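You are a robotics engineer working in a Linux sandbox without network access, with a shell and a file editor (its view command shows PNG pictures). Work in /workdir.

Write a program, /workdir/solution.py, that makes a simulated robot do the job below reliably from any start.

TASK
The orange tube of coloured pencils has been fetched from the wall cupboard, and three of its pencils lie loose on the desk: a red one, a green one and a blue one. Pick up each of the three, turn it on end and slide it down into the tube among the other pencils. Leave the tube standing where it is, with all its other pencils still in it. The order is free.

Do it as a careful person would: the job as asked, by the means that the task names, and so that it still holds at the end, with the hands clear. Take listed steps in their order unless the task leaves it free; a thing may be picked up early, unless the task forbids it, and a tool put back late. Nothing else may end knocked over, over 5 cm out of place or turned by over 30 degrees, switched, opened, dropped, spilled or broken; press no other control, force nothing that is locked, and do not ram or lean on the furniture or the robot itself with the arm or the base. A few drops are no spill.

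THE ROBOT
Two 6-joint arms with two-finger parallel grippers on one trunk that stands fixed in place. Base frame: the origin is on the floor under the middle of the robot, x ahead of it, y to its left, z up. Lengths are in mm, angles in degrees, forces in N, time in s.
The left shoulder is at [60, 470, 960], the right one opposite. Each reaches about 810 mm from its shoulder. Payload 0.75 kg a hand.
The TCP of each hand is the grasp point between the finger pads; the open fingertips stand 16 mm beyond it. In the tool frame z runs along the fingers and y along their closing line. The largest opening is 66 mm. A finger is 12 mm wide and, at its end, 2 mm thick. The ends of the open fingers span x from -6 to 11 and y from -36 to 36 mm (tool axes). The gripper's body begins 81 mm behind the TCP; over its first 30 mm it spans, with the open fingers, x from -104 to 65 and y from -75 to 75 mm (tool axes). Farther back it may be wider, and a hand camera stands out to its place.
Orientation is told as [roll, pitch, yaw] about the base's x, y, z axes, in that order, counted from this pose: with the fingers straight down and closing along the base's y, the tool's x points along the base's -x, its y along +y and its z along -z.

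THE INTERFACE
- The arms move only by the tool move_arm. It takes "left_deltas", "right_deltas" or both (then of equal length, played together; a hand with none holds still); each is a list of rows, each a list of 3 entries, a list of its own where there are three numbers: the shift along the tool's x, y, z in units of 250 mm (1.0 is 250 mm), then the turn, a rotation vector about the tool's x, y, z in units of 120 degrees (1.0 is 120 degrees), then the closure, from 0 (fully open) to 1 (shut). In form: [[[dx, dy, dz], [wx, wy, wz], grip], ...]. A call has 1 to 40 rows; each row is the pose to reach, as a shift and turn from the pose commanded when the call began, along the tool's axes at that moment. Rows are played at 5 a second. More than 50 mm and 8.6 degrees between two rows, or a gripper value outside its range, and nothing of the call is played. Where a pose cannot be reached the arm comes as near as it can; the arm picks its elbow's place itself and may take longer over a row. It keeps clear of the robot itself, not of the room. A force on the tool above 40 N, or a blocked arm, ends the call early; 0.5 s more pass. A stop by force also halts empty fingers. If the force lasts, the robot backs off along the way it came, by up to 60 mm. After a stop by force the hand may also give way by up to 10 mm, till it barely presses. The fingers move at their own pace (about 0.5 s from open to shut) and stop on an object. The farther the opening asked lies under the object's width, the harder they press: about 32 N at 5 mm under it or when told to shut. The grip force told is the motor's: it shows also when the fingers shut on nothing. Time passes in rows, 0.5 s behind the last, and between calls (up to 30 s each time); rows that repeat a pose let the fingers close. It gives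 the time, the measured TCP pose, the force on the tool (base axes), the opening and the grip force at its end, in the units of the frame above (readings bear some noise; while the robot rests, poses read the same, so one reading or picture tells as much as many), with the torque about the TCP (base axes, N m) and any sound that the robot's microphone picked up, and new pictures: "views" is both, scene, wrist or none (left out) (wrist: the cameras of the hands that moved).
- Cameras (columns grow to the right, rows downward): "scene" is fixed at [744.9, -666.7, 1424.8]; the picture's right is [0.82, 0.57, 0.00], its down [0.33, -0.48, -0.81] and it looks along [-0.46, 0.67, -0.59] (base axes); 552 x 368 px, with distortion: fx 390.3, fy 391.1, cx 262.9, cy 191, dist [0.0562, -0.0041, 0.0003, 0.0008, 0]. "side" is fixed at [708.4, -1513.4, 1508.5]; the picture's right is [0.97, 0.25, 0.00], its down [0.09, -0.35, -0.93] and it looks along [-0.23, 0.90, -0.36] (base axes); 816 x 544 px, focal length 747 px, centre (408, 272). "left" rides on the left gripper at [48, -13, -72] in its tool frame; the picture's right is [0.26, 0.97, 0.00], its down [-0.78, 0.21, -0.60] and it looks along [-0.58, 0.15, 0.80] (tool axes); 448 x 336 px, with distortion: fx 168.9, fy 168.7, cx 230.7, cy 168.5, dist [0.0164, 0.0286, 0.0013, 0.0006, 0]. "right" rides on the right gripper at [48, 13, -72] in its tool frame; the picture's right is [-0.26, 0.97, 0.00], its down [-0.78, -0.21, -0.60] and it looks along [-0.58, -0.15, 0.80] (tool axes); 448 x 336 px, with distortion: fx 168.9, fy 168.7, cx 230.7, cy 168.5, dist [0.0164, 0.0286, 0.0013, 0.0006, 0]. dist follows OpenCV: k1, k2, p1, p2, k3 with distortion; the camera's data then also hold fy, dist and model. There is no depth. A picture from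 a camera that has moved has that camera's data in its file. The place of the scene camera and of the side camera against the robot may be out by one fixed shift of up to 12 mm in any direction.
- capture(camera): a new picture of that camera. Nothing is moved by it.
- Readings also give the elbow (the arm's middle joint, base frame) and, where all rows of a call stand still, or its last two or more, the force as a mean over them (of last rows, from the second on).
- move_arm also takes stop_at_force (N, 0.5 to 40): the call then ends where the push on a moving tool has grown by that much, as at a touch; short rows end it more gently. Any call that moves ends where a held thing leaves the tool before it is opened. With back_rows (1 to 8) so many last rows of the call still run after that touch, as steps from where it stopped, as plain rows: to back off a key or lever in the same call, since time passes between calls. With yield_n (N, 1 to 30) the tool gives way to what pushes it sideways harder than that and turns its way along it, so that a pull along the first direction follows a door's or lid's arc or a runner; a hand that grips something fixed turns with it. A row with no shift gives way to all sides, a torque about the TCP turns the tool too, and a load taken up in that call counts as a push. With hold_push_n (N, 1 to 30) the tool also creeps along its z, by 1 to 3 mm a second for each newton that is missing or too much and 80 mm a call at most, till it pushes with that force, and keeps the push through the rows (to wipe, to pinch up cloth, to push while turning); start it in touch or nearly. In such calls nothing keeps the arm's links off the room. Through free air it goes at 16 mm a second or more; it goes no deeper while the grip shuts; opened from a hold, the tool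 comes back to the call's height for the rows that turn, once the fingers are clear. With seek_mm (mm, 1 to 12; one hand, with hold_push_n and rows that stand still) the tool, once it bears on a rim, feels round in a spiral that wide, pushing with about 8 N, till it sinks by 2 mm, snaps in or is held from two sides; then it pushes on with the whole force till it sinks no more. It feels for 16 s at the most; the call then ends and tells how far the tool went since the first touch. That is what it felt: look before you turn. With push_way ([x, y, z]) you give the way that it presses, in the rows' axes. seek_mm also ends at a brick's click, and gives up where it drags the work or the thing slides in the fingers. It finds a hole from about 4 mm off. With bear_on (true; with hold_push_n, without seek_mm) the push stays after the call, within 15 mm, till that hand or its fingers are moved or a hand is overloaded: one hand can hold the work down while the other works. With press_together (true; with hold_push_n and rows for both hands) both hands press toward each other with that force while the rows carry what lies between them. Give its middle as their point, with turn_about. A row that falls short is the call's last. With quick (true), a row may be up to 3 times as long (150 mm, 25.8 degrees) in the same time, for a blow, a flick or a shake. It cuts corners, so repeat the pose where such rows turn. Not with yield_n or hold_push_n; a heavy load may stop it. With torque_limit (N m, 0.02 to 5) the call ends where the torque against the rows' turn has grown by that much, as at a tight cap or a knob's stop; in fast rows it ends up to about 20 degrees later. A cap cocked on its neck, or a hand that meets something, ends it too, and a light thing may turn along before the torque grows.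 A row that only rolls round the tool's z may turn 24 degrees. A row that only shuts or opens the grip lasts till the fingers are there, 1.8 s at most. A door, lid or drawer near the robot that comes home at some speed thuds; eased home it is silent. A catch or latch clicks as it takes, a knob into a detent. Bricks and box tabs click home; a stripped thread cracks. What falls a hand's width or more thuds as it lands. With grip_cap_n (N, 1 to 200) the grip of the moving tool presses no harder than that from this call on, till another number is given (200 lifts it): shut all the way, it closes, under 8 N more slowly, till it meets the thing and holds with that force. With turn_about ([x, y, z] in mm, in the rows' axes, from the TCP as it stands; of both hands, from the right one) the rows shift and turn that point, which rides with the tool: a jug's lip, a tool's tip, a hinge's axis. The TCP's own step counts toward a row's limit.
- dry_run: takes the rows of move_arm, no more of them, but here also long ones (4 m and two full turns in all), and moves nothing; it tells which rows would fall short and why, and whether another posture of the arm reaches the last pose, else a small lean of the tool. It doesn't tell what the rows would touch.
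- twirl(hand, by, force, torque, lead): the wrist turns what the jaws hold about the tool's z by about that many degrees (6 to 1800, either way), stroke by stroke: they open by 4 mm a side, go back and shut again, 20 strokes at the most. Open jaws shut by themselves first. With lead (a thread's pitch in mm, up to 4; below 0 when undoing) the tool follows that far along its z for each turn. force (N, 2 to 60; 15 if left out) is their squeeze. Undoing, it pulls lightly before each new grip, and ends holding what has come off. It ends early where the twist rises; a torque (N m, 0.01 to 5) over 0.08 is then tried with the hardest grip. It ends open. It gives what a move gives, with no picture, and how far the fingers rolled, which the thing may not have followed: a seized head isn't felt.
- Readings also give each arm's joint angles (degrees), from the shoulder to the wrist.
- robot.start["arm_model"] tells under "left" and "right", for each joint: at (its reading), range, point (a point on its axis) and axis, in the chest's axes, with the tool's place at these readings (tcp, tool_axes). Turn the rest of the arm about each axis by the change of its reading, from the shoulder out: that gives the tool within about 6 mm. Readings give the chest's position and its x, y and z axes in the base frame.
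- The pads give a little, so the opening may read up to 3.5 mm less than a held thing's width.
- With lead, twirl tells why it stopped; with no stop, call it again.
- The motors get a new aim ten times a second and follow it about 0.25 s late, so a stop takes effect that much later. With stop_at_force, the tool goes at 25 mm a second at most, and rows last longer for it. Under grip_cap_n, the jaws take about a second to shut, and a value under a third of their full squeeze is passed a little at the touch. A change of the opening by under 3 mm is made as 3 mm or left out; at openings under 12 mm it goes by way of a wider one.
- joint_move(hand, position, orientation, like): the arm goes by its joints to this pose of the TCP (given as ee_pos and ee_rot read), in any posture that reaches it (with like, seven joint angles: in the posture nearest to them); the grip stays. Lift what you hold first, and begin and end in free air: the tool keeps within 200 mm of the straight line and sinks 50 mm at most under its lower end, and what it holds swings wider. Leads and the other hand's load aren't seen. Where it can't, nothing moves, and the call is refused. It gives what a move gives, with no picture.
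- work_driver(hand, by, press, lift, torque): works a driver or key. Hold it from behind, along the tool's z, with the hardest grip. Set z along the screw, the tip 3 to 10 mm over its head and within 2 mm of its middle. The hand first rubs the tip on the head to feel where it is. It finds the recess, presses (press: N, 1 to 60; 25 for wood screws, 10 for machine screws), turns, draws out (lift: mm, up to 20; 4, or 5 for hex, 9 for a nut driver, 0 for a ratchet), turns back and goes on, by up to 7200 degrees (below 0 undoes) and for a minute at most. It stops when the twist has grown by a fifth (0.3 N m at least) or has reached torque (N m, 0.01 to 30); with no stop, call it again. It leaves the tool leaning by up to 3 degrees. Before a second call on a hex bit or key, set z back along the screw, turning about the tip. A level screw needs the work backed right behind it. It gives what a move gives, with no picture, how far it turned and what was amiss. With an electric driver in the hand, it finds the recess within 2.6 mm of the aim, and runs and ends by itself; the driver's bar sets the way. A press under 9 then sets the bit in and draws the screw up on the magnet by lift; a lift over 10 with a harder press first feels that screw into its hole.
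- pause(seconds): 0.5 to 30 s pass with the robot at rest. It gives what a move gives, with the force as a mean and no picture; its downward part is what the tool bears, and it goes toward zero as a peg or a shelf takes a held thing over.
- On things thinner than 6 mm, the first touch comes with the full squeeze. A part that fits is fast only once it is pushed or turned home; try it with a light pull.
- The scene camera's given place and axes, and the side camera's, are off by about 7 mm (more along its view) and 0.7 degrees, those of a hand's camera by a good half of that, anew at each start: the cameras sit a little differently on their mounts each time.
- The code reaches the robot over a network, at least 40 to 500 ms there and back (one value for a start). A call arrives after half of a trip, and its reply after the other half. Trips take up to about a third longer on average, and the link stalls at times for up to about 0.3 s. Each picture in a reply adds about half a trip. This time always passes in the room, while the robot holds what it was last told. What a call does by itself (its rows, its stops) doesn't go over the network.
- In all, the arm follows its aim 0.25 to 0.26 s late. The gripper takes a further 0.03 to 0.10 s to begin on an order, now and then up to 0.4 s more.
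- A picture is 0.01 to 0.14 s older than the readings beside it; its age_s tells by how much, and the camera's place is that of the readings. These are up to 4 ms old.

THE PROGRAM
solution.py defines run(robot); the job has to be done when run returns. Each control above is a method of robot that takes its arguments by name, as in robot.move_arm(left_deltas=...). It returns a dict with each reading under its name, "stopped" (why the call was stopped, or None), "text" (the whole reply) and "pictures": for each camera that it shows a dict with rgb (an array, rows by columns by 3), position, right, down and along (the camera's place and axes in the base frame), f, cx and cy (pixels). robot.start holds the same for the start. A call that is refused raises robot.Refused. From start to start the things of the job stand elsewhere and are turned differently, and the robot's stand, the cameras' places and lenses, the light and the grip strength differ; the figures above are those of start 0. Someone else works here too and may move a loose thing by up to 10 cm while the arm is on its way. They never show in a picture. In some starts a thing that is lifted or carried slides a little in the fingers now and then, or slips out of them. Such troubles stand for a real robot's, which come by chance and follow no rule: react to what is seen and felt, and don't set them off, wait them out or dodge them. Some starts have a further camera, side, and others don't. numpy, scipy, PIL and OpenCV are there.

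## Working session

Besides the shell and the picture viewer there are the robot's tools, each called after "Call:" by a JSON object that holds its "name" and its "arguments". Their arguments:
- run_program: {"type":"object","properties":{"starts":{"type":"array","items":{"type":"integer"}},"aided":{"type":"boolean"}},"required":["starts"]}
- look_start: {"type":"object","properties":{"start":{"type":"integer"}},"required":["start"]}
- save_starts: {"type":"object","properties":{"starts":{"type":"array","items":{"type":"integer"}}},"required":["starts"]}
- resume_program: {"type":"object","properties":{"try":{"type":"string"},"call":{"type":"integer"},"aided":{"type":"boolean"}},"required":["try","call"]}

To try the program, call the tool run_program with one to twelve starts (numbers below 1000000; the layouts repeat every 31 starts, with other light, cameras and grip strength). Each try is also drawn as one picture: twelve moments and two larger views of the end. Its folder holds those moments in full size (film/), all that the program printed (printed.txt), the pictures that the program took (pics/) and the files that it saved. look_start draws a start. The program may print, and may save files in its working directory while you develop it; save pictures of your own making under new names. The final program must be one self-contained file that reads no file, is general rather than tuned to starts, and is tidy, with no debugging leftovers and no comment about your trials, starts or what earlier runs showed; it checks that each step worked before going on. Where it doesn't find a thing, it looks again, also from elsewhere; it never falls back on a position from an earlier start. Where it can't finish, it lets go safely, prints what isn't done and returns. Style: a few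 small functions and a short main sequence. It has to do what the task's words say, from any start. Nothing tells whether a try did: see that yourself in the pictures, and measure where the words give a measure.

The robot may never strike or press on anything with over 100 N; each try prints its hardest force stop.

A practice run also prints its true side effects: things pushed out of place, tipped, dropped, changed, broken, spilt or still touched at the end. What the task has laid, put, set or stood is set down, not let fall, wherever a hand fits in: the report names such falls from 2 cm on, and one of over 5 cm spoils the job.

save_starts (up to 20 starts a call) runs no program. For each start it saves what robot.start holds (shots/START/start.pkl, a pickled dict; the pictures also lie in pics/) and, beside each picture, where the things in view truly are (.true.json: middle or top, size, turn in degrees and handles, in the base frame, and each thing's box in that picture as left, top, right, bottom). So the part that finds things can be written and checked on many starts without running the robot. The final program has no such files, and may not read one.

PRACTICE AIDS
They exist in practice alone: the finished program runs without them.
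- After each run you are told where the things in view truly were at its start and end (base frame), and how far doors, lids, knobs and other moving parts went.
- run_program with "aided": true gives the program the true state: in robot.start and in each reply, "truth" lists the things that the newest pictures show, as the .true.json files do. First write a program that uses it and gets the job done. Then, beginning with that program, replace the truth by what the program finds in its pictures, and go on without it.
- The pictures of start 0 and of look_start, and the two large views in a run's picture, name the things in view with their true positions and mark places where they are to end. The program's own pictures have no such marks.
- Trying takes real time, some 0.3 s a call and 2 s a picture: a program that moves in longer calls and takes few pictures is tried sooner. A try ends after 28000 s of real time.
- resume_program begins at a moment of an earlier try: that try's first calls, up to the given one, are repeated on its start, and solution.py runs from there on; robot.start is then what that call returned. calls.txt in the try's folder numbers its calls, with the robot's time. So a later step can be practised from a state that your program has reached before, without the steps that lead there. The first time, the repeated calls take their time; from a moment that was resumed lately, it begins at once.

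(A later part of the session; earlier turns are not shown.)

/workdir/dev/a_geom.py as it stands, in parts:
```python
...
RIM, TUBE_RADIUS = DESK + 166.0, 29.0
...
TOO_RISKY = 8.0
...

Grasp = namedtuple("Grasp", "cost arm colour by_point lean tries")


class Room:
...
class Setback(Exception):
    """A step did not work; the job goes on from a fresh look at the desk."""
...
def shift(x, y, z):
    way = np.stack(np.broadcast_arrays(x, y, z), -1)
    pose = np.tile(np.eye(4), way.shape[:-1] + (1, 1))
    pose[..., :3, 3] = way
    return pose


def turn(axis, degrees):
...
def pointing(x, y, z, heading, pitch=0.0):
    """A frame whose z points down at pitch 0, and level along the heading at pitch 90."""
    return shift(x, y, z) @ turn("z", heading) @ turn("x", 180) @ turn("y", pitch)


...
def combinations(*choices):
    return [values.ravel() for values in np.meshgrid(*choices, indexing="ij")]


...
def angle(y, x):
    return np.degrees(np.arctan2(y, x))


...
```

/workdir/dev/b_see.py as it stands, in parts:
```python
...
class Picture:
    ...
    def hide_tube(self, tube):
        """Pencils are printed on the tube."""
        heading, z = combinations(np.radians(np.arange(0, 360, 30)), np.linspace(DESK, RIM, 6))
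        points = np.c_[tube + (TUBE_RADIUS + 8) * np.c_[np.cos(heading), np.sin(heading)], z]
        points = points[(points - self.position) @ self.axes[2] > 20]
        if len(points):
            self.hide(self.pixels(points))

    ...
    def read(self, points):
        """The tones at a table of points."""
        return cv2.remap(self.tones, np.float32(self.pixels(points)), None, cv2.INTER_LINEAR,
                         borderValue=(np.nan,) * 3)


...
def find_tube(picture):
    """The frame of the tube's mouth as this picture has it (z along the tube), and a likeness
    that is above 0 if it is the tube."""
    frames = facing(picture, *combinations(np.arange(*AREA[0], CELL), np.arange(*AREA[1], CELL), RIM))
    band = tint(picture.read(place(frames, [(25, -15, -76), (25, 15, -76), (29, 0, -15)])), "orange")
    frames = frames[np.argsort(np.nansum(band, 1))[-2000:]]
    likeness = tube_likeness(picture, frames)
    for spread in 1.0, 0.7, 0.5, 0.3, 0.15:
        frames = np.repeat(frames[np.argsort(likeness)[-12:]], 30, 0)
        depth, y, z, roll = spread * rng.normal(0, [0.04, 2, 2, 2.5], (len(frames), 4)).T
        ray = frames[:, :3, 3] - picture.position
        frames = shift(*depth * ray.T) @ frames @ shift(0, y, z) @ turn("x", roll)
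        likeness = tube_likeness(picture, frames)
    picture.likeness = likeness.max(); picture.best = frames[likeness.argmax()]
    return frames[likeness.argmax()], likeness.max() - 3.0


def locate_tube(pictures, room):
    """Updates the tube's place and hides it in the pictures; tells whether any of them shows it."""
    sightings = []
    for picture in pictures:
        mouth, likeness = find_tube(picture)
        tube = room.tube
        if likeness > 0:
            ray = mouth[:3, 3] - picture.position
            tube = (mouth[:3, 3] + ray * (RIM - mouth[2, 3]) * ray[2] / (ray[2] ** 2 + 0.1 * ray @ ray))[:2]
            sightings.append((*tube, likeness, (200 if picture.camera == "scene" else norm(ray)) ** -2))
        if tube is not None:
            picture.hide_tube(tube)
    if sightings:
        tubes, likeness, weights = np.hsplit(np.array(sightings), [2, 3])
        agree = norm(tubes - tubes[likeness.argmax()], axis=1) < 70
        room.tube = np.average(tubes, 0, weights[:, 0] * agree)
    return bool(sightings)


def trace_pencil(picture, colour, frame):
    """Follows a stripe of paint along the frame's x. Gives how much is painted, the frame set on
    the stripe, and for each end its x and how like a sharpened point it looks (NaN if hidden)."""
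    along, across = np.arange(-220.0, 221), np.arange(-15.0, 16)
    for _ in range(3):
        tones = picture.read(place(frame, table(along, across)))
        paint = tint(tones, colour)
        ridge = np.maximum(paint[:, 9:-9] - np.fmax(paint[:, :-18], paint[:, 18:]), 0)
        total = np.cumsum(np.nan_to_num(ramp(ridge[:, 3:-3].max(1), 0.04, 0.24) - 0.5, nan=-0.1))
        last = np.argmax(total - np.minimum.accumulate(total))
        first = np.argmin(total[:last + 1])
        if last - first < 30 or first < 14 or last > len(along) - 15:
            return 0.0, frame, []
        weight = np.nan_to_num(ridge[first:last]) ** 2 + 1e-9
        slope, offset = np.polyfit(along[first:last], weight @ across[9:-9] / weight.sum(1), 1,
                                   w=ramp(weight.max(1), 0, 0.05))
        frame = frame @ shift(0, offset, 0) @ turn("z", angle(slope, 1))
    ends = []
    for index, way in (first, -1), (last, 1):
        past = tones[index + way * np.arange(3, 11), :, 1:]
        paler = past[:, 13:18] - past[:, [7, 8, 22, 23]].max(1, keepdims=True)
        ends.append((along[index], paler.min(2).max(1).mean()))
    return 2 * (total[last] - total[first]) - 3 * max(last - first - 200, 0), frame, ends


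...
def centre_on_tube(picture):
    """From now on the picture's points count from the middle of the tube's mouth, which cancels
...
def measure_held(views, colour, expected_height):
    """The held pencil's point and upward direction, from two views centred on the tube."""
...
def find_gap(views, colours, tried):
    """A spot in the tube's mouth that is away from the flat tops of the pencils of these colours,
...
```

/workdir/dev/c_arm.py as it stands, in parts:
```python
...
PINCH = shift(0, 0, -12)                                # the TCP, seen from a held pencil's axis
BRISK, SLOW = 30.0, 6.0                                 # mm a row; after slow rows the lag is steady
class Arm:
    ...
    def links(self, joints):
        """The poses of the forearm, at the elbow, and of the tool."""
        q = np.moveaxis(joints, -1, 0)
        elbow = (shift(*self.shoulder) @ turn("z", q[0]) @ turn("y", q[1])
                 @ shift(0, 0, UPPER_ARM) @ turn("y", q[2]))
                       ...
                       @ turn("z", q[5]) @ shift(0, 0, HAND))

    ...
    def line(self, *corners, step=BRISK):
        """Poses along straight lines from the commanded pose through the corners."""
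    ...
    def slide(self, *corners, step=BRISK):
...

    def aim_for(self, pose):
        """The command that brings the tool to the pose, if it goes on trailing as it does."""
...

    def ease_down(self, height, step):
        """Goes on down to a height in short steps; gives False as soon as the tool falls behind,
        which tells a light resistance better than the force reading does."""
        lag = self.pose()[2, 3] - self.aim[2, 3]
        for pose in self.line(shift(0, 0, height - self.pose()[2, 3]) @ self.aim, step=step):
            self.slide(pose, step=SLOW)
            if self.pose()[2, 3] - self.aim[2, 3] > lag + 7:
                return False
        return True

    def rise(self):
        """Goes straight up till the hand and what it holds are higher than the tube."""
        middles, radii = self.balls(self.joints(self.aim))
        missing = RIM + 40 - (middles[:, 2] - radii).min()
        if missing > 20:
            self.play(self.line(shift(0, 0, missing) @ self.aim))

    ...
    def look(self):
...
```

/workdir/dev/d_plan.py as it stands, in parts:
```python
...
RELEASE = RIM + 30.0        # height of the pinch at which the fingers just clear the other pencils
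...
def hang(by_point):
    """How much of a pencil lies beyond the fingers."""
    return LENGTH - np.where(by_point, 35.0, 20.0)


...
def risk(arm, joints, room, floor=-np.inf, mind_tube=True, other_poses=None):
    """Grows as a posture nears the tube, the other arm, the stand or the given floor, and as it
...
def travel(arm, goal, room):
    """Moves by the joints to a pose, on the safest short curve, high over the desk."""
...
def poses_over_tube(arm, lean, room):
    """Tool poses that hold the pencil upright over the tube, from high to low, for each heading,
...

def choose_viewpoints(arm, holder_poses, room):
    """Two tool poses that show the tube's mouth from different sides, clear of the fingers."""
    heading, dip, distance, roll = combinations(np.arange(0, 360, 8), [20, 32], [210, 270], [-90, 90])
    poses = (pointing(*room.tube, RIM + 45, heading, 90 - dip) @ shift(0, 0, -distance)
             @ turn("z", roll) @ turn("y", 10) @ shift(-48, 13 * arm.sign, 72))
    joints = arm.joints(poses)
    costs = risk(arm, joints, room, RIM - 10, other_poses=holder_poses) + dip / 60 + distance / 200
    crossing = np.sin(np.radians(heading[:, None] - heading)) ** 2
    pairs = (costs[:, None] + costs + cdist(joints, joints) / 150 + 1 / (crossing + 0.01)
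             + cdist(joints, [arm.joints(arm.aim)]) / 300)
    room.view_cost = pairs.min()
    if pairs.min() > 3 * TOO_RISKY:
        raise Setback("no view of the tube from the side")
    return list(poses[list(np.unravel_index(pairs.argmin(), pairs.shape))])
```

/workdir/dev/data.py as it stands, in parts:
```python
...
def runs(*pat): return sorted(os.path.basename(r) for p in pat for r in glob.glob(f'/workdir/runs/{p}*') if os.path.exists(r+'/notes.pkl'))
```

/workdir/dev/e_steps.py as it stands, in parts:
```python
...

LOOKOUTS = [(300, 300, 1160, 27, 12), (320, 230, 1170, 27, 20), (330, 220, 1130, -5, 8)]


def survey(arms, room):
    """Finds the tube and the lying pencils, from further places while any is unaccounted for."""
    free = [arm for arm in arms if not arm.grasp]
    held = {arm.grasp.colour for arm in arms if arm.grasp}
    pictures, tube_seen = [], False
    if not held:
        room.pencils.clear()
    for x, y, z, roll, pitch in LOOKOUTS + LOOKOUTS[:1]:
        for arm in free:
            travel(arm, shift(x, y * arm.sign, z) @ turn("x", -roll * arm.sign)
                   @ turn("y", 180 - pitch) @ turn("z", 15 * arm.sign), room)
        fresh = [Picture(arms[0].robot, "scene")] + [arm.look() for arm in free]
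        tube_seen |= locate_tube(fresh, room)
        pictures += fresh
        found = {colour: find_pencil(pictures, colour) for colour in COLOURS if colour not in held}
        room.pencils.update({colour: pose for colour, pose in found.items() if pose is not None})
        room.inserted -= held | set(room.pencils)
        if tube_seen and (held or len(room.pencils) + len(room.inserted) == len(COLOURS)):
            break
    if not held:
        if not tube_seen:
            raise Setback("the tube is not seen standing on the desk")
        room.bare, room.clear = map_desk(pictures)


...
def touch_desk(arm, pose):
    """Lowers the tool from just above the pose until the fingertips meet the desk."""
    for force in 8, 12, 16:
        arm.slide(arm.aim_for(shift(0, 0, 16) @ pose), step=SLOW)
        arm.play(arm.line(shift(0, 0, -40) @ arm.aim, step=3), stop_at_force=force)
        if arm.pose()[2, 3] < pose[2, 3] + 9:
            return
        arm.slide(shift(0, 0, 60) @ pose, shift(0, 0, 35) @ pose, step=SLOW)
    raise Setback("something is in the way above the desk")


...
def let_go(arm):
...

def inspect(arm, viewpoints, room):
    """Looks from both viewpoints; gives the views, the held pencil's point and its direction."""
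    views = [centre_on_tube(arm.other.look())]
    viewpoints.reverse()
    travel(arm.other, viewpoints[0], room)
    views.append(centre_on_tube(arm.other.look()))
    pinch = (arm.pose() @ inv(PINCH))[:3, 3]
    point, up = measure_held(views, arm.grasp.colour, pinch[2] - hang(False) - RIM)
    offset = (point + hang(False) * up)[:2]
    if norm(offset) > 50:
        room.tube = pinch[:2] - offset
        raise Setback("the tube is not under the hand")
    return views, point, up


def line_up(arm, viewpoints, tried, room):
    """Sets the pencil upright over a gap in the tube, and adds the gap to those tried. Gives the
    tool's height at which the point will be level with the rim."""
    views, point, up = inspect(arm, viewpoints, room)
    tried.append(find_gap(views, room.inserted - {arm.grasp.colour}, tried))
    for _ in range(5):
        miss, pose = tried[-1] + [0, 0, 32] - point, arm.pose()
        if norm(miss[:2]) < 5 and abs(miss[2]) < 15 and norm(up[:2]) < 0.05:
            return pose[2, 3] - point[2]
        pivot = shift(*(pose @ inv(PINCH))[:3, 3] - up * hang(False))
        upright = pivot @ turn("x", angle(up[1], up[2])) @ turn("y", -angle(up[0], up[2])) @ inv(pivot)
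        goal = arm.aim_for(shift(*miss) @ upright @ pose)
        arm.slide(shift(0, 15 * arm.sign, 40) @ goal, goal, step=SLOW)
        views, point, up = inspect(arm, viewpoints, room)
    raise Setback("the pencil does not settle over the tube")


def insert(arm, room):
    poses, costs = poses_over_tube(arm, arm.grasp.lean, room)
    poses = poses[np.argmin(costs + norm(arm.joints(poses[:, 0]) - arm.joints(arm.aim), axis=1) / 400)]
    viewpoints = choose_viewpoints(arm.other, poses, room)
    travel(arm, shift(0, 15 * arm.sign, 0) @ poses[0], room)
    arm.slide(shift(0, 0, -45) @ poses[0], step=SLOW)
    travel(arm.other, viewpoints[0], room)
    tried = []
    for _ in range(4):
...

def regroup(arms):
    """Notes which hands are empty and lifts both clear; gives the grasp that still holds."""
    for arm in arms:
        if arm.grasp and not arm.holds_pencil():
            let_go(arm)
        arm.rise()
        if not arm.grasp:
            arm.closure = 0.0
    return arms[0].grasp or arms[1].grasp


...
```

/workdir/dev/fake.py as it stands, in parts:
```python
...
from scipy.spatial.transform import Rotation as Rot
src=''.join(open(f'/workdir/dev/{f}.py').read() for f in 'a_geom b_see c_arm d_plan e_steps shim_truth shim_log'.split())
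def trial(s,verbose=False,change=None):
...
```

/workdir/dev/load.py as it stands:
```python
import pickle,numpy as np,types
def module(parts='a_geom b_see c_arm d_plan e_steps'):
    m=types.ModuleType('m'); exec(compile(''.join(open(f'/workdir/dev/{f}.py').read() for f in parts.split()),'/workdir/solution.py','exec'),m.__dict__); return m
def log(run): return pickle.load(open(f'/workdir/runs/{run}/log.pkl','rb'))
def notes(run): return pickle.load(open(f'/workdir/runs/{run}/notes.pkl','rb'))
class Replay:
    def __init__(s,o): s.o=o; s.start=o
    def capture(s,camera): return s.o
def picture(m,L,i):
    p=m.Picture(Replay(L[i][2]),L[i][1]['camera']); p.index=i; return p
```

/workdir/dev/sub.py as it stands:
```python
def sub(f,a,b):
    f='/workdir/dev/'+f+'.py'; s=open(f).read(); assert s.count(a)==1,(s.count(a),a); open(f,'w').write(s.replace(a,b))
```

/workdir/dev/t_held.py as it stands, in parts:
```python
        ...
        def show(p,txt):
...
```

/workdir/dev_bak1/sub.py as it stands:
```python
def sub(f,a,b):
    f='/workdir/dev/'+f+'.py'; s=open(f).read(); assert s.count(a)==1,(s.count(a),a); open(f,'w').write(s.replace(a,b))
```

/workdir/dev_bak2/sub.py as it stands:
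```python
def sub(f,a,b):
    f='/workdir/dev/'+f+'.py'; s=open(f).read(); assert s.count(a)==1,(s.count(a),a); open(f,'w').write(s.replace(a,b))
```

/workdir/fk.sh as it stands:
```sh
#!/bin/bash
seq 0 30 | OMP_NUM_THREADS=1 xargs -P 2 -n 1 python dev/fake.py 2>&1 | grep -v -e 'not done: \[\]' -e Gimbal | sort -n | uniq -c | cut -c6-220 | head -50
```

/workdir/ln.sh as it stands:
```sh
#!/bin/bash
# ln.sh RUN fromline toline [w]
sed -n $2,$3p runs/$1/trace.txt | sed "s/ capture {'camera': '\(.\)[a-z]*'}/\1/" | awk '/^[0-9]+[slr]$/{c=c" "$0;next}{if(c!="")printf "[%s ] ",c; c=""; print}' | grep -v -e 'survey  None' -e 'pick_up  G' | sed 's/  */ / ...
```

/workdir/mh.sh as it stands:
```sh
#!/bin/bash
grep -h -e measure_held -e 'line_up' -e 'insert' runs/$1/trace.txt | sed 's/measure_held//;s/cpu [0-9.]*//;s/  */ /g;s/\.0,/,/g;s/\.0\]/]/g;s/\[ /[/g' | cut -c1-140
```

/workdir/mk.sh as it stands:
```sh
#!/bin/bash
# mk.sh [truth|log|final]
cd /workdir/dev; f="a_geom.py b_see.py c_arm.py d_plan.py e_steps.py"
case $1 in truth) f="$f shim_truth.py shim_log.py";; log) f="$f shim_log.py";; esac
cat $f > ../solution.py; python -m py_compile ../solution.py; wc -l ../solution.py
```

```bash
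cd /workdir && n=$(grep -n "fingers missed" runs/014_start103/trace.txt | head -1 | cut -d: -f1); ./ln.sh 014_start103 $((n-17)) $((n+10)) 150| grep -v locate; for s in 94 105; do grep -h "left the tool" runs/014_start$s/trace.txt | cut -c1-110; done; ./mh.sh 014_start118 | head -24
```

```text
 find_pencil red None TRUE [405,41,841] 177
 find_pencil green <[ 482.3 -160.7 753.5] hd -94> TRUE [485,-154,753] 90
 find_pencil blue None TRUE [418,37,841] 177
 choose_grasp G(3.2 right green pt=True lean=0 t0)
88 t 190.1 r 11 [447.7,-231.7,995.4] [-6.1,-5,85.6] F [-13.4,-8.6,-4.5] w 66.0 err [-3.3 -1.9 2.1] 0.6deg q [ 31 25 73 0 74 -54]
 find_pencil green <[ 496.4 -158.1 753.5] hd -94> TRUE [485,-154,753] 90
91 t 194.2 r 8 [493.3,-211,806.5] [-0.4,-0.6,85.7] F [2.9,1.7,5] w 66.0 err [ 0.9 -0.6 6. ] 0.7deg q [ 31 52 67 0 61 -55]
[ 92r ] find_pencil green <[ 491.9 -158.3 753.5] hd -94> TRUE [485,-154,753] 90
93 t 197.1 r 5 [490.1,-209.8,782.2] [-0.1,-0.2,86] F [4.6,2.3,5.5] w 33.0 err [2.8 0.4 6.7] 0.9deg q [ 31 54 68 0 58 -55]
94 t 199.1 r 14 8 [486.8,-211.7,770.8] [0.7,0.5,86] F [-10.9,-7.5,-0.2] w 33.0 STOP err [-0.5 -1.5 35.3] 0.3deg q [ 31 55 68 0 58 -55]
95 t 200.7 r 2 [487.3,-210.2,773.9] [0.5,0.4,86.1] F [-5.1,-3.7,1] w 0.0 err [0.5 1.5 3.1] 0.2deg q [ 31 55 68 0 58 -55]
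96 t 202.3 r 2 [487.2,-210.4,774] [0.6,0.5,86] F [-12.3,-7.8,0.7] w 33.0 err [0.4 1.3 3.2] 0.1deg q [ 31 55 68 0 58 -55]
 pick_up SETBACK the fingers missed the green pencil
97 t 204.8 r 7 [483.9,-211.8,956.2] [2,1.6,86] F [-2.9,-1.3,-9] w 33.0 err [ -2.9 -0.1 -14.1] 1.7deg q [ 31 43 53 0 87 -55]
98 t 206.1 l 1 [300.8,300.5,1156.6] [-24.1,-16.6,-8.2] F [-4,1.5,-10.1] w 66.0 err [ 0.8 0.5 -3.4] 0.7deg q [-22 -14 90 -20 83 -12]
99 t 209.3 r 11 [299.3,-299.3,1162.2] [23.9,-17.7,8.9] F [7.8,4.3,9.9] w 66.0 err [-0.7 0.7 2.2] 0.7deg q [ 23 -14 89 19 83 11]
 find_pencil red None TRUE [405,41,841] 177
 find_pencil green <[ 486.7 -160.7 753.5] hd -94> TRUE [489,-154,753] 90
 find_pencil blue None TRUE [418,37,841] 177
57 t 87.4 r 7 rows  [350.4, -216.4, 887.3] [-1.2, -11.0, -89.8] F [0.4, -0.3, 1.0] w 0.0 stopped in row 5 (rig
96 t 184.2 r 7 rows  [428.9, -206.8, 877.8] [1.9, -9.2, 90.5] F [-2.4, -2.5, -0.3] w 0.0 stopped in row 5 (rig
 red ([31. -84.1 86.6] [-0.108 0.491 0.864]) [3.5, 3.4] TRUE [519, -4, 1066] 150 [502, 45] 0
 red ([-6.4 -7.4 14. ] [0.026 0.002 1. ]) [3.4, 3.5] TRUE [496, 36, 1018] 179 [502, 45] 0
 red ([-0.2 -0.8 24.8] [0.006 -0.009 1. ]) [3.5, 3.3] TRUE [501, 43, 1028] 179 [502, 45] 0
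 line_up 1078.851098580099 
 red ([-1.2 0.9 -4.7] [0.01 -0.008 1. ]) [3.3, 3.4] TRUE [500, 43, 1001] 179 [502, 45] 0
 red ([-0.1 1. 25.3] [0.007 -0.002 1. ]) [3.5, 3.4] TRUE [501, 43, 1029] 179 [502, 45] 0
 red ([-13.1 -2.2 24.2] [0.007 -0.004 1. ]) [3.4, 3.5] TRUE [489, 41, 1028] 179 [502, 45] 0
 line_up 1078.9298930784032 
 red ([-13.7 -4.4 0.6] [0.011 -0.01 1. ]) [3.6, 3.3] TRUE [488, 41, 1004] 179 [502, 45] 0
 red ([-12.2 -2.5 28.1] [0.003 -0.011 1. ]) [3.4, 3.5] TRUE [489, 41, 1032] 179 [502, 45] 0
 red ([12.1 -0.3 43.3] [-0.026 -0.004 1. ]) [3.6, 3.3] TRUE [512, 47, 1047] 179 [502, 45] 0
 line_up 1078.633994149327 
 red ([12.6 3.1 -0.7] [-0.004 -0.002 1. ]) [3.3, 3.5] TRUE [512, 46, 1003] 179 [502, 45] 0
 red ([12.2 3.6 38.5] [-0.011 0.006 1. ]) [3.5, 3.3] TRUE [512, 47, 1042] 179 [502, 45] 0
 red ([-2.9 13.3 21.6] [0.015 -0.01 1. ]) [3.4, 3.5] TRUE [499, 54, 1025] 179 [502, 45] 0
 line_up 1078.8870491940572 
 red ([-3.4 9.3 -3.6] [0.018 -0.013 1. ]) [3.5, 3.4] TRUE [499, 53, 1002] 179 [502, 45] 0
 insert SETBACK the red pencil does not go in
 red ([28.5 -82.8 81.1] [-0.088 0.455 0.886]) [3.5, 3.4] TRUE [519, -4, 1064] 154 [502, 45] 0
 red ([-7. -4.1 14.1] [0.003 -0.045 0.999]) [3.4, 3.5] TRUE [496, 39, 1017] 178 [502, 45] 0
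 red ([1.8 0.7 27.8] [0.015 0.012 1. ]) [3.5, 3.4] TRUE [503, 46, 1031] 179 [502, 45] 0
 line_up 1077.6087025752342 
 red ([0.8 1. -2.4] [0.003 -0.001 1. ]) [3.4, 3.5] TRUE [503, 46, 1003] 179 [502, 45] 0
 insert None 
```

```bash
cd /workdir && python dev/t_lag.py 014 | grep -e BACK -e start | grep -B1 BACK; ./ln.sh 014_start118 17 34 160 | grep -v ' w 66.0\| w 65'; ./ln.sh 014_start118 42 62 160 | grep -v ' w 66.0\| w 65'; grep -h -A12 "choose_grasp.*green" runs/014_start103/trace.txt | grep "rows 8" | cut -c1-100; echo; grep -h measure_held runs/014_start*/trace.txt | sed 's/.*TRUE \[[^]]*\] \([0-9]*\).*/\1/' | sort -n | uniq -c | tr -s ' \n' ' '
```

```text
014_start118
   #25l base -4: -1 -4 -3 -3 | -2 -1 3 8 BACK
   #44l base -12: -0 -1 -1 1 | 0 2 7 12 BACK
   #63l base 6: BACK
   #81l base -12: 2 -1 2 1 | 2 5 7 13 BACK
[ 10l ] find_pencil red <[427.2 262.5 753.5] hd -91> TRUE [435,265,753] 90
11 t 13.4 l 5 [430.2,332.6,780.5] [0.1,-10,-91.3] F [3.9,-0.4,6.6] w 33.1 err [ 3.2 -2.5 6.6] 1.1deg q [-15 38 101 -15 40 87]
12 t 15.5 l 14 8 [429.6,332.5,766.6] [0,-10,-91.5] F [-3,0.2,2.4] w 32.7 STOP err [ 2.6 -2.6 32.7] 1.0deg q [-16 40 101 -16 38 88]
13 t 16.8 l 2 [429.9,332.9,766.7] [0.1,-9.7,-91.3] F [0.1,1.9,-0.2] w 6.3 err [0.3 0.4 0.1] 0.4deg q [-16 40 101 -15 38 88]
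14 t 18.9 l 7 [426.5,332.1,953.4] [-1.5,-9.6,-91.1] F [1.9,-0.4,-7.8] w 5.5 err [ -2.4 0. -11.9] 1.5deg q [-16 20 89 -10 70 79]
 choose_viewpoints (<[ 454.6 -76.7 1019.3] hd 147> <[ 502.5 -89.2 1017.9] hd 5>)
15 t 25.5 l 29 [499.7,59.8,1162.3] [-4.6,79.2,96.9] F [-15.7,8.3,-3.9] w 5.5 err [-5.5 -0.9 -0.8] 1.3deg q [-29 31 64 -80 50 -92]
16 t 27.8 l 8 [503.7,46.3,1124.1] [-5.7,79.8,96.3] F [2.5,0.4,5.2] w 5.5 err [-1.5 0.6 6. ] 1.0deg q [-30 34 67 -86 47 -84]
[ 20r ] measure_held red ([ 31. -84.1 86.6] [-0.108 0.491 0.864]) [3.5,3.4] TRUE [519,-4,1066] 150 [502,45] 0
 find_gap [0. 0. 0.]
21 t 40.0 l 13 [490.8,53.3,1095.1] [-1,49.6,103.5] F [2.8,-0.4,6.2] w 5.5 err [-0.1 1.5 4.8] 0.9deg q [ -35 35 52 -36 57 -128]
[ 28r ] measure_held red ([-0.2 -0.8 24.8] [ 0.006 -0.009 1. ]) [3.5,3.3] TRUE [501,43,1028] 179 [502,45] 0
 line_up 1078.851098580099
29 t 57.6 l 2 [494.6,58.6,1096.8] [-2.2,49.1,102.3] F [9.9,-5.2,5.8] w 5.5 err [ 1.4 -0.3 -4.6] 0.7deg q [ -34 35 51 -36 58 -128]
30 t 58.5 l 1 [494,58.7,1087.7] [-1.9,48.8,102.5] F [11.7,-6.9,5.8] w 5.5 err [ 0.8 -0.2 -7.7] 1.0deg q [ -34 35 53 -36 57 -127]
31 t 59.4 l 1 [494.5,58.5,1083] [-2.1,48.9,102.4] F [11,-6,5.2] w 5.5 err [ 1.3 -0.4 -6.5] 0.9deg q [ -34 35 54 -37 56 -126]
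32 t 60.4 l 1 [494.6,58.6,1077.1] [-1.9,48.9,102.5] F [11,-6.9,5.3] w 5.5 err [ 1.4 -0.3 -6.4] 0.9deg q [ -34 35 55 -37 55 -125]
[ 35r ] measure_held red ([-1.2 0.9 -4.7] [ 0.01 -0.008 1. ]) [3.3,3.4] TRUE [500,43,1001] 179 [502,45] 0
36 t 67.4 l 2 [494,58.1,1071.7] [-2.1,49,102.3] F [10.6,-5.7,5.8] w 5.5 err [ 0.8 -0.8 -5.6] 0.8deg q [ -34 35 56 -38 54 -124]
37 t 68.5 l 2 [493.8,58,1066.7] [-2.3,49.1,102.1] F [8.9,-5.5,5.6] w 5.5 err [ 0.6 -0.9 -4.3] 0.8deg q [ -34 35 57 -38 53 -123]
38 t 70.0 l 4 [493.4,58.5,1050.2] [-2.6,49.3,101.9] F [6.3,-4.2,5.3] w 5.5 err [ 0.2 -0.4 -1.1] 0.7deg q [ -34 35 61 -40 50 -120]
39 t 71.5 l 4 [492.6,58.6,1035.7] [-3.1,49.7,101.3] F [1.5,-1.3,6.2] w 5.5 err [-0.6 -0.3 4.2] 0.8deg q [ -34 35 63 -42 48 -117]
40 t 78.0 l 29 [494.8,59.5,1105.3] [-2.3,49.2,102.3] F [7.9,-4.2,6.7] w 5.5 err [ 1.6 0.6 -3. ] 0.7deg q [ -34 35 50 -35 59 -129]
[ 43r ] measure_held red ([-0.1 1. 25.3] [ 0.007 -0.002 1. ]) [3.5,3.4] TRUE [501,43,1029] 179 [502,45] 0
 find_gap [-12. -1.5 0. ]
94 t 199.1 r 14 rows 8 [486.8, -211.7, 770.8] [0.7, 0.5, 86.0] F [-10.9, -7.5, -0.2] w 33.0 stopped 
109 t 224.8 r 14 rows 8 [490.2, -211.1, 767.5] [0.6, 0.6, 86.1] F [-3.9, -2.7, -1.4] w 33.0 stopped 
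129 t 264.8 r 14 rows 8 [418.4, -144.5, 766.1] [0.1, -0.2, -90.1] F [-1.2, -0.9, 1.7] w 32.3 stopped

 11 measure_held SETBACK the blue pencil is not seen over the tube 1 measure_held SETBACK the red pencil is not seen over the tube 1 150 1 154 2 171 2 173 2 174 8 175 5 176 8 177 27 178 65 179 11 180 
```

```bash
cd /workdir && cat > dev/t_nudge.py <<'E'
from data import *
for r in runs(*sys.argv[1:]):
    L=log(r); last=None; s=''; drops=[]
    for i,(nm,k,o) in enumerate(L):
        for t in o.get('truth',[]):
            if t['name']=='pencil tube':
                v=(*map(int,t['centre'][:2]),int(t['tilt']))
                if last and v!=last: s+=f' #{li}-{i}:{v[0]-last[0]},{v[1]-last[1]} t{v[2]}'
                last=v; li=i
    if s: print(r,s)
E
python dev/t_nudge.py 013 014; grep choose_grasp runs/014_start121/trace.txt | cut -c1-60;  ./ln.sh 014_start121 28 62 150 | grep -v ' w 66.0\| w 65'
```

```text
013_start0  #40-41:1,1 t1 #41-42:-1,-1 t0 #177-178:-1,0 t0 #178-179:-1,0 t1 #179-180:2,0 t0 #180-181:-1,0 t0 #181-182:1,0 t0
013_start4  #136-137:1,0 t0 #137-138:0,-1 t1 #138-139:-1,1 t0 #217-218:1,0 t0 #219-220:0,0 t1 #220-221:-1,0 t0
014_start104  #80-81:2,-1 t2 #81-82:-2,1 t0
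014_start121  #162-163:1,0 t0 #163-164:0,-1 t1 #165-166:1,-1 t1 #166-167:0,1 t1 #167-168:0,-1 t1 #168-169:-1,0 t0
014_start96  #155-156:0,-1 t1 #158-159:0,0 t0 #159-160:0,1 t0
    choose_grasp  G(0.3 left red pt=False lean=30 t2)   cpu 
    choose_grasp  G(3.3 right blue pt=False lean=38 t0)   cp
    choose_grasp  G(1.1 left blue pt=False lean=30 t2)   cpu
    choose_grasp  G(3.8 right green pt=True lean=10 t0)   cp
    choose_grasp  G(0.6 left green pt=False lean=20 t2)   cp
 choose_viewpoints (<[ 346.2 99.1 1017.9] hd -3> <[ 286.9 128.7 1019.3] hd 131>)
17 t 28.8 l 24 [370.7,246.7,1157.9] [1.2,59.2,78.7] F [-1.8,0.3,-8.8] w 6.2 err [ 0.2 1. -9.1] 1.1deg q [ -9 10 80 -59 93 -89]
18 t 31.2 l 8 [367,232.2,1123.3] [-1.3,59.1,76.3] F [5,0.6,6.8] w 6.2 err [-3.5 1.5 1.3] 1.3deg q [-12 10 87 -59 87 -83]
[ 22r ] measure_held red ([ 6.7 2. 42.8] [-0.062 -0.078 0.995]) [4,3.2] TRUE [363,219,1042] 176 [361,221] 0
 find_gap [0. 0. 0.]
23 t 47.7 l 15 [369.1,242.3,1114.9] [2.7,64.3,79.7] F [1.2,1.8,6.8] w 5.6 err [-4.6 1.1 4.1] 1.6deg q [ -9 11 90 -64 89 -79]
[ 26r ] measure_held red ([-0.9 -2.4 37.3] [-0.027 -0.001 1. ]) [3.2,4] TRUE [361,223,1035] 178 [361,221] 0
 line_up 1076.176431256704
27 t 55.4 l 4 [369.1,241.9,1095.9] [2.5,64.3,79.5] F [2.3,0,6] w 5.6 err [-4.6 0.7 4.4] 1.7deg q [ -9 12 93 -64 88 -76]
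28 t 56.6 l 2 [369.2,241.8,1089.2] [2.8,64.4,79.6] F [1.9,0.4,5.9] w 5.6 err [-4.5 0.6 4.3] 1.6deg q [ -9 13 93 -64 87 -75]
29 t 57.9 l 2 [369,242,1082.3] [2.7,64.4,79.5] F [1.1,0.4,6.4] w 5.6 err [-4.7 0.8 3.9] 1.7deg q [ -9 13 94 -64 87 -74]
30 t 59.1 l 2 [368.7,241.9,1075.7] [2.6,64.4,79.4] F [1.3,0.6,6.9] w 5.6 err [-5. 0.7 3.9] 1.7deg q [ -9 13 95 -64 86 -72]
[ 33r ] measure_held red ([-1.1 -1.8 -6. ] [-0.026 0.004 1. ]) [4,3.2] TRUE [360,223,996] 178 [361,221] 0
34 t 66.5 l 2 [369.4,241.9,1070] [2.6,64.4,79.5] F [-0.5,0.8,5.9] w 5.6 err [-4.3 0.7 4.7] 1.7deg q [ -9 14 96 -64 86 -71]
35 t 67.7 l 2 [369.4,241.8,1063.4] [2.6,64.4,79.4] F [1.6,0.9,7] w 5.6 err [-4.3 0.6 4.6] 1.7deg q [ -9 14 97 -64 85 -70]
36 t 69.3 l 4 [370.1,241.8,1044.9] [2.6,64.4,79.4] F [1.6,0.4,6.5] w 5.6 err [-3.6 0.6 4.7] 1.7deg q [ -9 16 99 -65 84 -67]
37 t 70.9 l 4 [369.7,241.7,1026.1] [2.7,64.4,79.5] F [2.3,0.5,5.4] w 5.6 err [-4. 0.5 4.5] 1.7deg q [ -9 17 101 -65 82 -64]
38 t 72.5 l 4 [370.8,241.5,1007.5] [2.6,64.5,79.3] F [2.5,1.9,6.5] w 5.6 err [-2.9 0.3 4.4] 1.7deg q [ -9 19 102 -66 81 -61]
39 t 74.2 l 4 [371.2,241.4,989.4] [2.5,64.5,79.1] F [1.6,0.1,7] w 5.6 err [-2.5 0.2 4.9] 1.8deg q [ -9 21 103 -66 80 -58]
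40 t 75.8 l 4 [372,241.5,970.9] [2.6,64.5,79.3] F [1.6,0.3,5.5] w 5.6 err [-1.7 0.3 5. ] 1.7deg q [ -9 23 104 -67 78 -55]
41 t 77.4 l 4 [372.4,241.2,951.6] [2.6,64.5,79.4] F [2.6,1,5] w 5.6 err [-1.3 -0. 4.2] 1.7deg q [ -9 26 106 -67 77 -51]
42 t 78.8 l 2 [372.8,241.3,950.2] [2.7,64.3,79.8] F [2.9,0.3,5.1] w 21.6 err [-0.9 0.1 2.8] 1.6deg q [ -9 26 106 -67 77 -51]
43 t 80.2 l 3 [370.9,241.3,1019.8] [8.3,64.6,84.8] F [0.8,-1.9,-9.1] w 21.6 err [ -2.8 0.1 -11.9] 1.2deg q [ -9 19 100 -65 83 -65]
 let_go None
 insert None
```

```bash
cd /workdir && cat > /tmp/ed.py <<'E'
import sys; sys.path.insert(0,'/workdir/dev')
from sub import sub
def cut(f,a,b,new):
    p=f'/workdir/dev/{f}.py'; s=open(p).read(); i=s.index(a); j=s.index(b,i); open(p,'w').write(s[:i]+new+s[j:])
cut('c_arm','    def ease_down','    def rise','''    def settle(self, goal):
        """Comes down to the goal from the shoulder, so that its friction is taken up one way."""
        above = shift(0, 0, 20) @ goal
        above[:3, 3] = self.links(self.joints(above) - [1.5, 3, 0, 0, 0, 0])[1][:3, 3]
        self.slide(above, goal, step=SLOW)

    def ease_down(self, height, step):
        """Goes on down to a height in short steps; gives False as soon as the tool stays behind,
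        which tells a light resistance better than the force reading does."""
        behind = 0.0
        for pose in self.line(shift(0, 0, height - self.pose()[2, 3]) @ self.aim, step=step):
            due = self.pose()[2, 3] + 0.65 * (pose[2, 3] - self.aim[2, 3])
            self.slide(pose, step=SLOW)
            behind = max(behind + self.pose()[2, 3] - due, 0)
            if behind > 4.5:
                return False
        return True

''')
cut('b_see','def locate_tube','def trace_pencil','''def locate_tube(pictures, room):
    """Hides the tube in the pictures and tells whether any of them shows it. Its known place is
    kept unless they contradict it; the hands' cameras may point some degrees wrong."""
    sightings = []
    for picture in pictures:
        mouth, likeness = find_tube(picture)
        tube = room.tube
        if likeness > 0:
            ray = mouth[:3, 3] - picture.position
            tube = (mouth[:3, 3] + ray * (RIM - mouth[2, 3]) * ray[2] / (ray[2] ** 2 + 0.1 * ray @ ray))[:2]
            sightings.append((*tube, likeness, 15 if picture.camera == "scene" else 0.1 * norm(ray)))
        if tube is not None:
            picture.hide_tube(tube)
    if sightings:
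        tubes, likeness, errors = np.hsplit(np.array(sightings), [2, 3])
        weights = (norm(tubes - tubes[likeness.argmax()], axis=1) < 130) / errors[:, 0] ** 2
        tube = np.average(tubes, 0, weights)
        if room.tube is None or norm(tube - room.tube) > 1.7 / np.sqrt(weights.sum()):
            room.tube = tube
    return bool(sightings)


''')
sub('b_see','1.0, 0.7, 0.5, 0.3, 0.15:','1.0, 0.7, 0.5, 0.3, 0.2, 0.1:')
cut('d_plan','def choose_viewpoints','    crossing =','''def choose_viewpoints(arm, holder_poses, best_distance, room):
    """Two tool poses that show the tube's mouth from different sides, clear of the fingers."""
    heading, dip, distance, roll = combinations(np.arange(0, 360, 8), [20, 32], [210, 270], [-90, 90])
    poses = (pointing(*room.tube, RIM + 45, heading, 90 - dip) @ shift(0, 0, -distance) @ turn("z", roll)
             @ turn("y", 8) @ turn("z", 12 * arm.sign) @ shift(-48, 13 * arm.sign, 72))
    joints = arm.joints(poses)
    costs = (risk(arm, joints, room, RIM - 10, other_poses=holder_poses)
             + dip / 60 + np.abs(distance - best_distance) / 150)
''')
sub('e_steps','''        if arm.pose()[2, 3] < pose[2, 3] + 9:
            return
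''','''        if arm.pose()[2, 3] < pose[2, 3] + 9:
            return arm.slide(shift(0, 0, -8) @ arm.aim)
''')
cut('e_steps','def inspect','def regroup','''def inspect(arm, viewpoints, room):
    """Looks from both viewpoints; gives the views, the held pencil's point and its direction."""
    views = [centre_on_tube(arm.other.look())]
    viewpoints.reverse()
    travel(arm.other, viewpoints[0], room)
    views.append(centre_on_tube(arm.other.look()))
    pinch = (arm.pose() @ inv(PINCH))[:3, 3]
    point, up = measure_held(views, arm.grasp.colour, pinch[2] - hang(False) - RIM)
    room.tube = (pinch - point - hang(False) * up)[:2]
    return views, point, up


def take_stations(arm, room):
    """Brings the pencil over the tube and the other hand beside it; gives the viewpoints."""
    for _ in range(3):
        planned = room.tube
        poses, costs = poses_over_tube(arm, arm.grasp.lean, room)
        poses = poses[np.argmin(costs + norm(arm.joints(poses[:, 0]) - arm.joints(arm.aim), axis=1) / 400)]
        viewpoints = choose_viewpoints(arm.other, poses, 210 if arm.grasp.tries else 270, room)
        travel(arm, poses[0], room)
        arm.settle(shift(0, 0, -45) @ poses[0])
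        travel(arm.other, viewpoints[0], room)
        seen = inspect(arm, viewpoints, room)
        if norm(room.tube - planned) < 35:
            return viewpoints, seen
        travel(arm.other, lookouts(arm.other)[0], room)
    raise Setback("the tube is not under the hand")


def line_up(arm, target, seen, viewpoints, room):
    """Sets the pencil upright over a spot in the tube's mouth; gives the tool's height at which
    the point will be level with the rim."""
    for _ in range(5):
        miss, pose, up = target + [0, 0, 32] - seen.point, arm.pose(), seen.up
        if norm(miss[:2]) < 5 and abs(miss[2]) < 12 and norm(up[:2]) < 0.05:
            return pose[2, 3] - seen.point[2]
        pivot = shift(*(pose @ inv(PINCH))[:3, 3] - up * hang(False))
        upright = pivot @ turn("x", angle(up[1], up[2])) @ turn("y", -angle(up[0], up[2])) @ inv(pivot)
        goal = arm.aim_for(shift(*miss) @ upright @ pose)
        if risk(arm, arm.joints(goal), room, mind_tube=False) > 5 * TOO_RISKY:
            break
        arm.settle(goal)
        seen = inspect(arm, viewpoints, room)
    raise Setback("the pencil cannot be set upright over the tube")


def lower_in(arm, level, viewpoints, room):
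    """Lowers the point among the other pencils, checks it there and slides the pencil down; tells
    whether it went freely."""
    arm.slide(shift(0, 0, level + 18 - arm.pose()[2, 3]) @ arm.aim, step=SLOW)
    if not arm.ease_down(level, 8):
        return False
    seen = inspect(arm, viewpoints, room)
    if norm(seen.point[:2]) > TUBE_RADIUS - 8 or norm(seen.up[:2]) > 0.1 or not arm.ease_down(level - 15, 8):
        return False
    room.inserted.add(arm.grasp.colour)
    return arm.ease_down(RELEASE - 20 * arm.pose()[2, 2], 20)


def insert(arm, room):
    viewpoints, seen = take_stations(arm, room)
    tried = []
    for _ in range(4):
        tried.append(find_gap(seen.views, room.inserted - {arm.grasp.colour}, tried))
        level = line_up(arm, tried[-1], seen, viewpoints, room)
        over = arm.aim
        if lower_in(arm, level, viewpoints, room):
            return let_go(arm)
        arm.slide(shift(0, 0, 20) @ over, step=SLOW)
        arm.settle(over)
        seen = inspect(arm, viewpoints, room)
    raise Setback(f"the {arm.grasp.colour} pencil does not go in")


''')
sub('e_steps','''    """Looks from both viewpoints; gives the views, the held pencil's point and its direction."""''','''    """Looks at the held pencil and the tube from both viewpoints."""''')
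sub('e_steps','    return views, point, up\n','    return Seen(views, point, up)\n')
sub('e_steps','gives the viewpoints."""','gives that hand\'s viewpoints\n    and what they show."""')
sub('a_geom','by_point lean tries")\n','by_point lean tries")\nSeen = namedtuple("Seen", "views point up")  # a held pencil, counted from the tube\'s mouth\n')
sub('e_steps','''LOOKOUTS = [(300, 300, 1160, 27, 12), (320, 230, 1170, 27, 20), (330, 220, 1130, -5, 8)]
''','''def lookouts(arm):
    """A round of tool poses from which the hand's camera overlooks the desk."""
    x, y, z, roll, pitch = np.transpose([(300, 300, 1160, 27, 12), (320, 230, 1170, 27, 20),
                                         (330, 220, 1130, -5, 8), (300, 300, 1160, 0, 12)])
    return (shift(x, y * arm.sign, z) @ turn("x", -roll * arm.sign)
            @ turn("y", 180 - pitch) @ turn("z", 15 * arm.sign))
''')
sub('e_steps','''    for x, y, z, roll, pitch in LOOKOUTS + LOOKOUTS[:1]:
        for arm in free:
            travel(arm, shift(x, y * arm.sign, z) @ turn("x", -roll * arm.sign)
                   @ turn("y", 180 - pitch) @ turn("z", 15 * arm.sign), room)
''','''    for poses in zip(*map(lookouts, free)):
        for arm, pose in zip(free, poses):
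            travel(arm, pose, room)
''')
E
python /tmp/ed.py; sed -i 's/^def sub/def cut(f,a,b,new):\n    p=f"\/workdir\/dev\/{f}.py"; s=open(p).read(); i=s.index(a); j=s.index(b,i); open(p,"w").write(s[:i]+new+s[j:])\ndef sub/' dev/sub.py; ./mk.sh log; ./fk.sh | cut -c1-60
```

```text
939 ../solution.py
 1 0 sim 247 pics 45 cpu 2.3 view 4.1 1.1 R blue 0 | 1.1 L r
 1 1 sim 239 pics 45 cpu 1.9 view 3.7 0.1 L red 10 | 0.2 R b
 1 2 sim 211 pics 39 cpu 1.9 view 3.6 0.1 L red 10 | 0.2 R b
 1 3 sim 281 pics 51 cpu 2.5 view 3.9 0.8 L red 20 | 3.4 R g
 1 4 sim 267 pics 51 cpu 2.8 view 3.7 1.0 L red 38 | 3.8 R g
 1 5 sim 277 pics 51 cpu 2.2 view 4.1 0.3 L red 10 | 4.7 R g
 1 6 sim 239 pics 45 cpu 2.0 view 3.9 0.4 R blue 10 | 0.4 L 
 1 7 sim 247 pics 45 cpu 1.9 view 4.0 0.7 R blue 0 | 0.7 L r
 1 8 sim 281 pics 51 cpu 2.1 view 4.2 2.1 L red 38 | 3.1 R g
 1 9 sim 248 pics 45 cpu 1.8 view 4.1 0.8 R blue 0 | 1.1 L r
 1 10 sim 238 pics 45 cpu 1.8 view 3.8 0.2 L red 10 | 0.3 R 
 1 11 sim 209 pics 39 cpu 1.4 view 3.8 0.3 L red 10 | 0.3 R 
 1 12 sim 237 pics 45 cpu 1.8 view 3.7 0.2 L red 10 | 0.2 R 
 1 13 sim 245 pics 45 cpu 1.7 view 4.0 0.5 R blue 0 | 0.5 L 
 1 14 sim 241 pics 45 cpu 1.8 view 3.7 0.1 L red 10 | 0.3 R 
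 1 15 sim 238 pics 45 cpu 1.8 view 3.8 0.2 L red 10 | 0.4 R 
 1 16 sim 243 pics 45 cpu 1.8 view 3.7 0.1 L red 10 | 0.4 R 
 1 17 sim 240 pics 45 cpu 1.8 view 4.0 0.3 L red 10 | 0.5 R 
 1 18 sim 243 pics 45 cpu 1.7 view 3.7 0.2 L red 10 | 1.0 R 
 1 19 sim 275 pics 51 cpu 2.0 view 3.8 0.3 L red 20 | 3.3 R 
 1 20 sim 220 pics 45 cpu 1.7 view 3.7 0.1 L red 10 | 0.3 R 
 1 21 sim 238 pics 45 cpu 1.8 view 3.6 0.1 R blue 10 | 0.4 L
 1 22 sim 209 pics 39 cpu 1.4 view 3.5 0.1 R blue 10 | 0.2 L
 1 23 sim 241 pics 45 cpu 1.9 view 3.5 0.1 R blue 10 | 0.4 L
 1 24 sim 240 pics 45 cpu 1.8 view 3.6 0.1 L red 10 | 0.1 R 
 1 25 sim 245 pics 45 cpu 1.8 view 4.0 0.5 L red 10 | 1.4 R 
 1 26 sim 239 pics 45 cpu 1.8 view 3.8 0.2 L red 10 | 0.3 R 
 1 27 sim 239 pics 45 cpu 1.7 view 3.8 0.3 R blue 10 | 0.3 L
 1 28 sim 268 pics 51 cpu 2.1 view 3.7 0.5 L red 30 | 3.9 R 
 1 29 sim 245 pics 45 cpu 1.7 view 3.8 0.3 L red 10 | 0.7 R 
 1 30 sim 246 pics 51 cpu 2.0 view 4.9 2.0 L red 38 | 3.2 R 
```

```bash
cd /workdir && cat > dev/t_moved.py <<'E'
from data import *
for r in runs(*sys.argv[1:]):
    L=log(r); last={}; s=''; near={}
    for i,(nm,k,o) in enumerate(L):
        for h in ('left','right'):
            if h+'_ee_pos' in o:
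                for n,(j,c) in last.items():
                    if np.linalg.norm(c-o[h+'_ee_pos'])<110 and o[h+'_ee_pos'][2]<790 or c[2]>760 and 'coloured' in n: near[n]=True
        for t in o.get('truth',[]):
            n=t['name']; c=np.array(t.get('centre') or t.get('top'))
            if n=='lid': continue
            if n in last and not near.get(n) and np.linalg.norm(c-last[n][1])>6: s+=f' {n[:12]} #{last[n][0]}-{i} {(c-last[n][1]).astype(int)}'
            last[n]=(i,c); near[n]=False
    if s: print(r,s)
E
python dev/t_moved.py 012 013 014 | cut -c1-250; python - <<'E'
import sys; sys.path.insert(0,'/workdir/dev')
from sub import *
sub('d_plan','35.0, 20.0','35.0, 24.0')
sub('e_steps','    return arm.ease_down(RELEASE - 20 * arm.pose()[2, 2], 20)\n','''    return arm.ease_down(RELEASE - 20 * arm.pose()[2, 2], 20)    # leaning fingers reach lower
''')
E
./mk.sh log
```

```text
012_start0  royal blue c #13-14 [ -2   0 185] bright red c #104-105 [  3  -2 181] grass green  #325-326 [ -3  -3 178] grass green  #344-345 [  1  -3 181]
012_start2  bright red c #13-14 [  3  -1 185] royal blue c #56-57 [ -1  -2 189] grass green  #105-106 [ -1  -2 183] grass green  #124-125 [ -2   0 184]
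012_start23  bright red c #13-14 [ -1   3 183] royal blue c #69-70 [ -2  -4 187] grass green  #103-104 [ -1  -3 179] grass green  #122-123 [ -2  -1 184]
012_start4  bright red c #13-14 [ -1   2 183] royal blue c #58-59 [  1   0 188] grass green  #213-214 [  2   0 182] grass green  #232-233 [  2   3 186]
012_start5  bright red c #13-14 [  1   3 183]
012_start8  bright red c #15-16 [ -2  -4 187] royal blue c #151-152 [  2   0 184] royal blue c #170-171 [  2  -3 179]
013_start0  bright red c #13-14 [  3   2 185] royal blue c #57-58 [ -4  -2 185] grass green  #136-137 [ -3  -3 180] grass green  #156-157 [  1   1 181]
013_start30  bright red c #13-14 [ -9  -1 189] grass green  #78-79 [  1  -2 178] grass green  #98-99 [ -5   2 182] royal blue c #145-146 [  1  -2 183] royal blue c #165-166 [ -6   2 180]
013_start4  bright red c #13-14 [-1  9 -1] bright red c #29-30 [ 2 10 -1] bright red c #45-46 [ -3   1 184] royal blue c #90-91 [  0   3 159] royal blue c #115-116 [ -1  -1 176] grass green  #159-160 [  1 -20  -1] grass green  #175-176 [  3  -3 184] 
013_start5  bright red c #13-14 [ -3   1 186] grass green  #65-66 [ -3  -1 178] grass green  #85-86 [ -2   3 180] royal blue c #139-140 [ -2   0 182]
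013_start8  bright red c #15-16 [ -4  -3 186] bright red c #37-38 [ -8  -6 191] grass green  #89-90 [ -1  -3 179] grass green  #109-110 [ -8  -5 185] royal blue c #152-153 [  1  -4 185] royal blue c #172-173 [ 3 11  0] royal blue c #188-189 [ -9  -4 
013_start9  bright red c #13-14 [ -3   1 185] royal blue c #59-60 [ -8  -3 188] grass green  #105-106 [ -8  -1 186] grass green  #127-128 [ -1  -2 187]
014_start100  royal blue c #13-14 [  0  -4 187] bright red c #54-55 [ -1   0 185] grass green  #97-98 [  2  -5 176] grass green  #117-118 [ -2  -4 187]
014_start103  bright red c #13-14 [ -2   1 185] royal blue c #54-55 [  0  -2 189] grass green  #110-111 [  3   1 185] grass green  #130-131 [ -1  -1 185]
014_start104  bright red c #13-14 [  3  -3 184] royal blue c #54-55 [  1   4 188] grass green  #95-96 [  2   3 181]
014_start105  bright red c #13-14 [ -1  -1 185] royal blue c #54-55 [  5   4 187] grass green  #95-96 [-9 -9 -1] grass green  #111-112 [  0   0 185] grass green  #131-132 [  4   3 183]
014_start111  bright red c #15-16 [ -5  -4 189] royal blue c #58-59 [ -4  -1 188] grass green  #110-111 [ -3   3 187] grass green  #132-133 [ -2  -1 186]
014_start112  bright red c #15-16 [ -3   4 182] royal blue c #57-58 [  0   1 182] royal blue c #77-78 [ -1  -2 185] grass green  #118-119 [ -8   3 185] grass green  #138-139 [  4   3 177]
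014_start118  bright red c #13-14 [ -5   6 150] royal blue c #143-144 [  2   3 187] grass green  #184-185 [ -4   2 185] grass green  #204-205 [ -3   1 176]
014_start121  bright red c #15-16 [ -4   5 176] royal blue c #56-57 [  1   4 175] royal blue c #81-82 [ -2   3 180] grass green  #123-124 [ -5   0 181] grass green  #143-144 [  2   3 174]
014_start94  bright red c #15-16 [-10   0 190] royal blue c #72-73 [ -1  -1 188] grass green  #113-114 [ -1   0 181]
014_start96  bright red c #13-14 [  4  -2 179] royal blue c #54-55 [  3   0 189] royal blue c #74-75 [  2   0 176] grass green  #115-116 [ -2  -1 179] grass green  #135-136 [  2   1 172]
014_start98  bright red c #13-14 [ -1   3 184] royal blue c #54-55 [  3   5 182] grass green  #95-96 [ -5  -1 177] grass green  #115-116 [  2   5 174]
014_start99  bright red c #15-16 [-13  -2 193] bright red c #60-61 [  1  -6 181] royal blue c #115-116 [ -5  -2 189] royal blue c #163-164 [ -4   3 186] royal blue c #211-212 [ -4   1 188] royal blue c #259-260 [ -2   3 187] royal blue c #307-308 [  
939 ../solution.py
```

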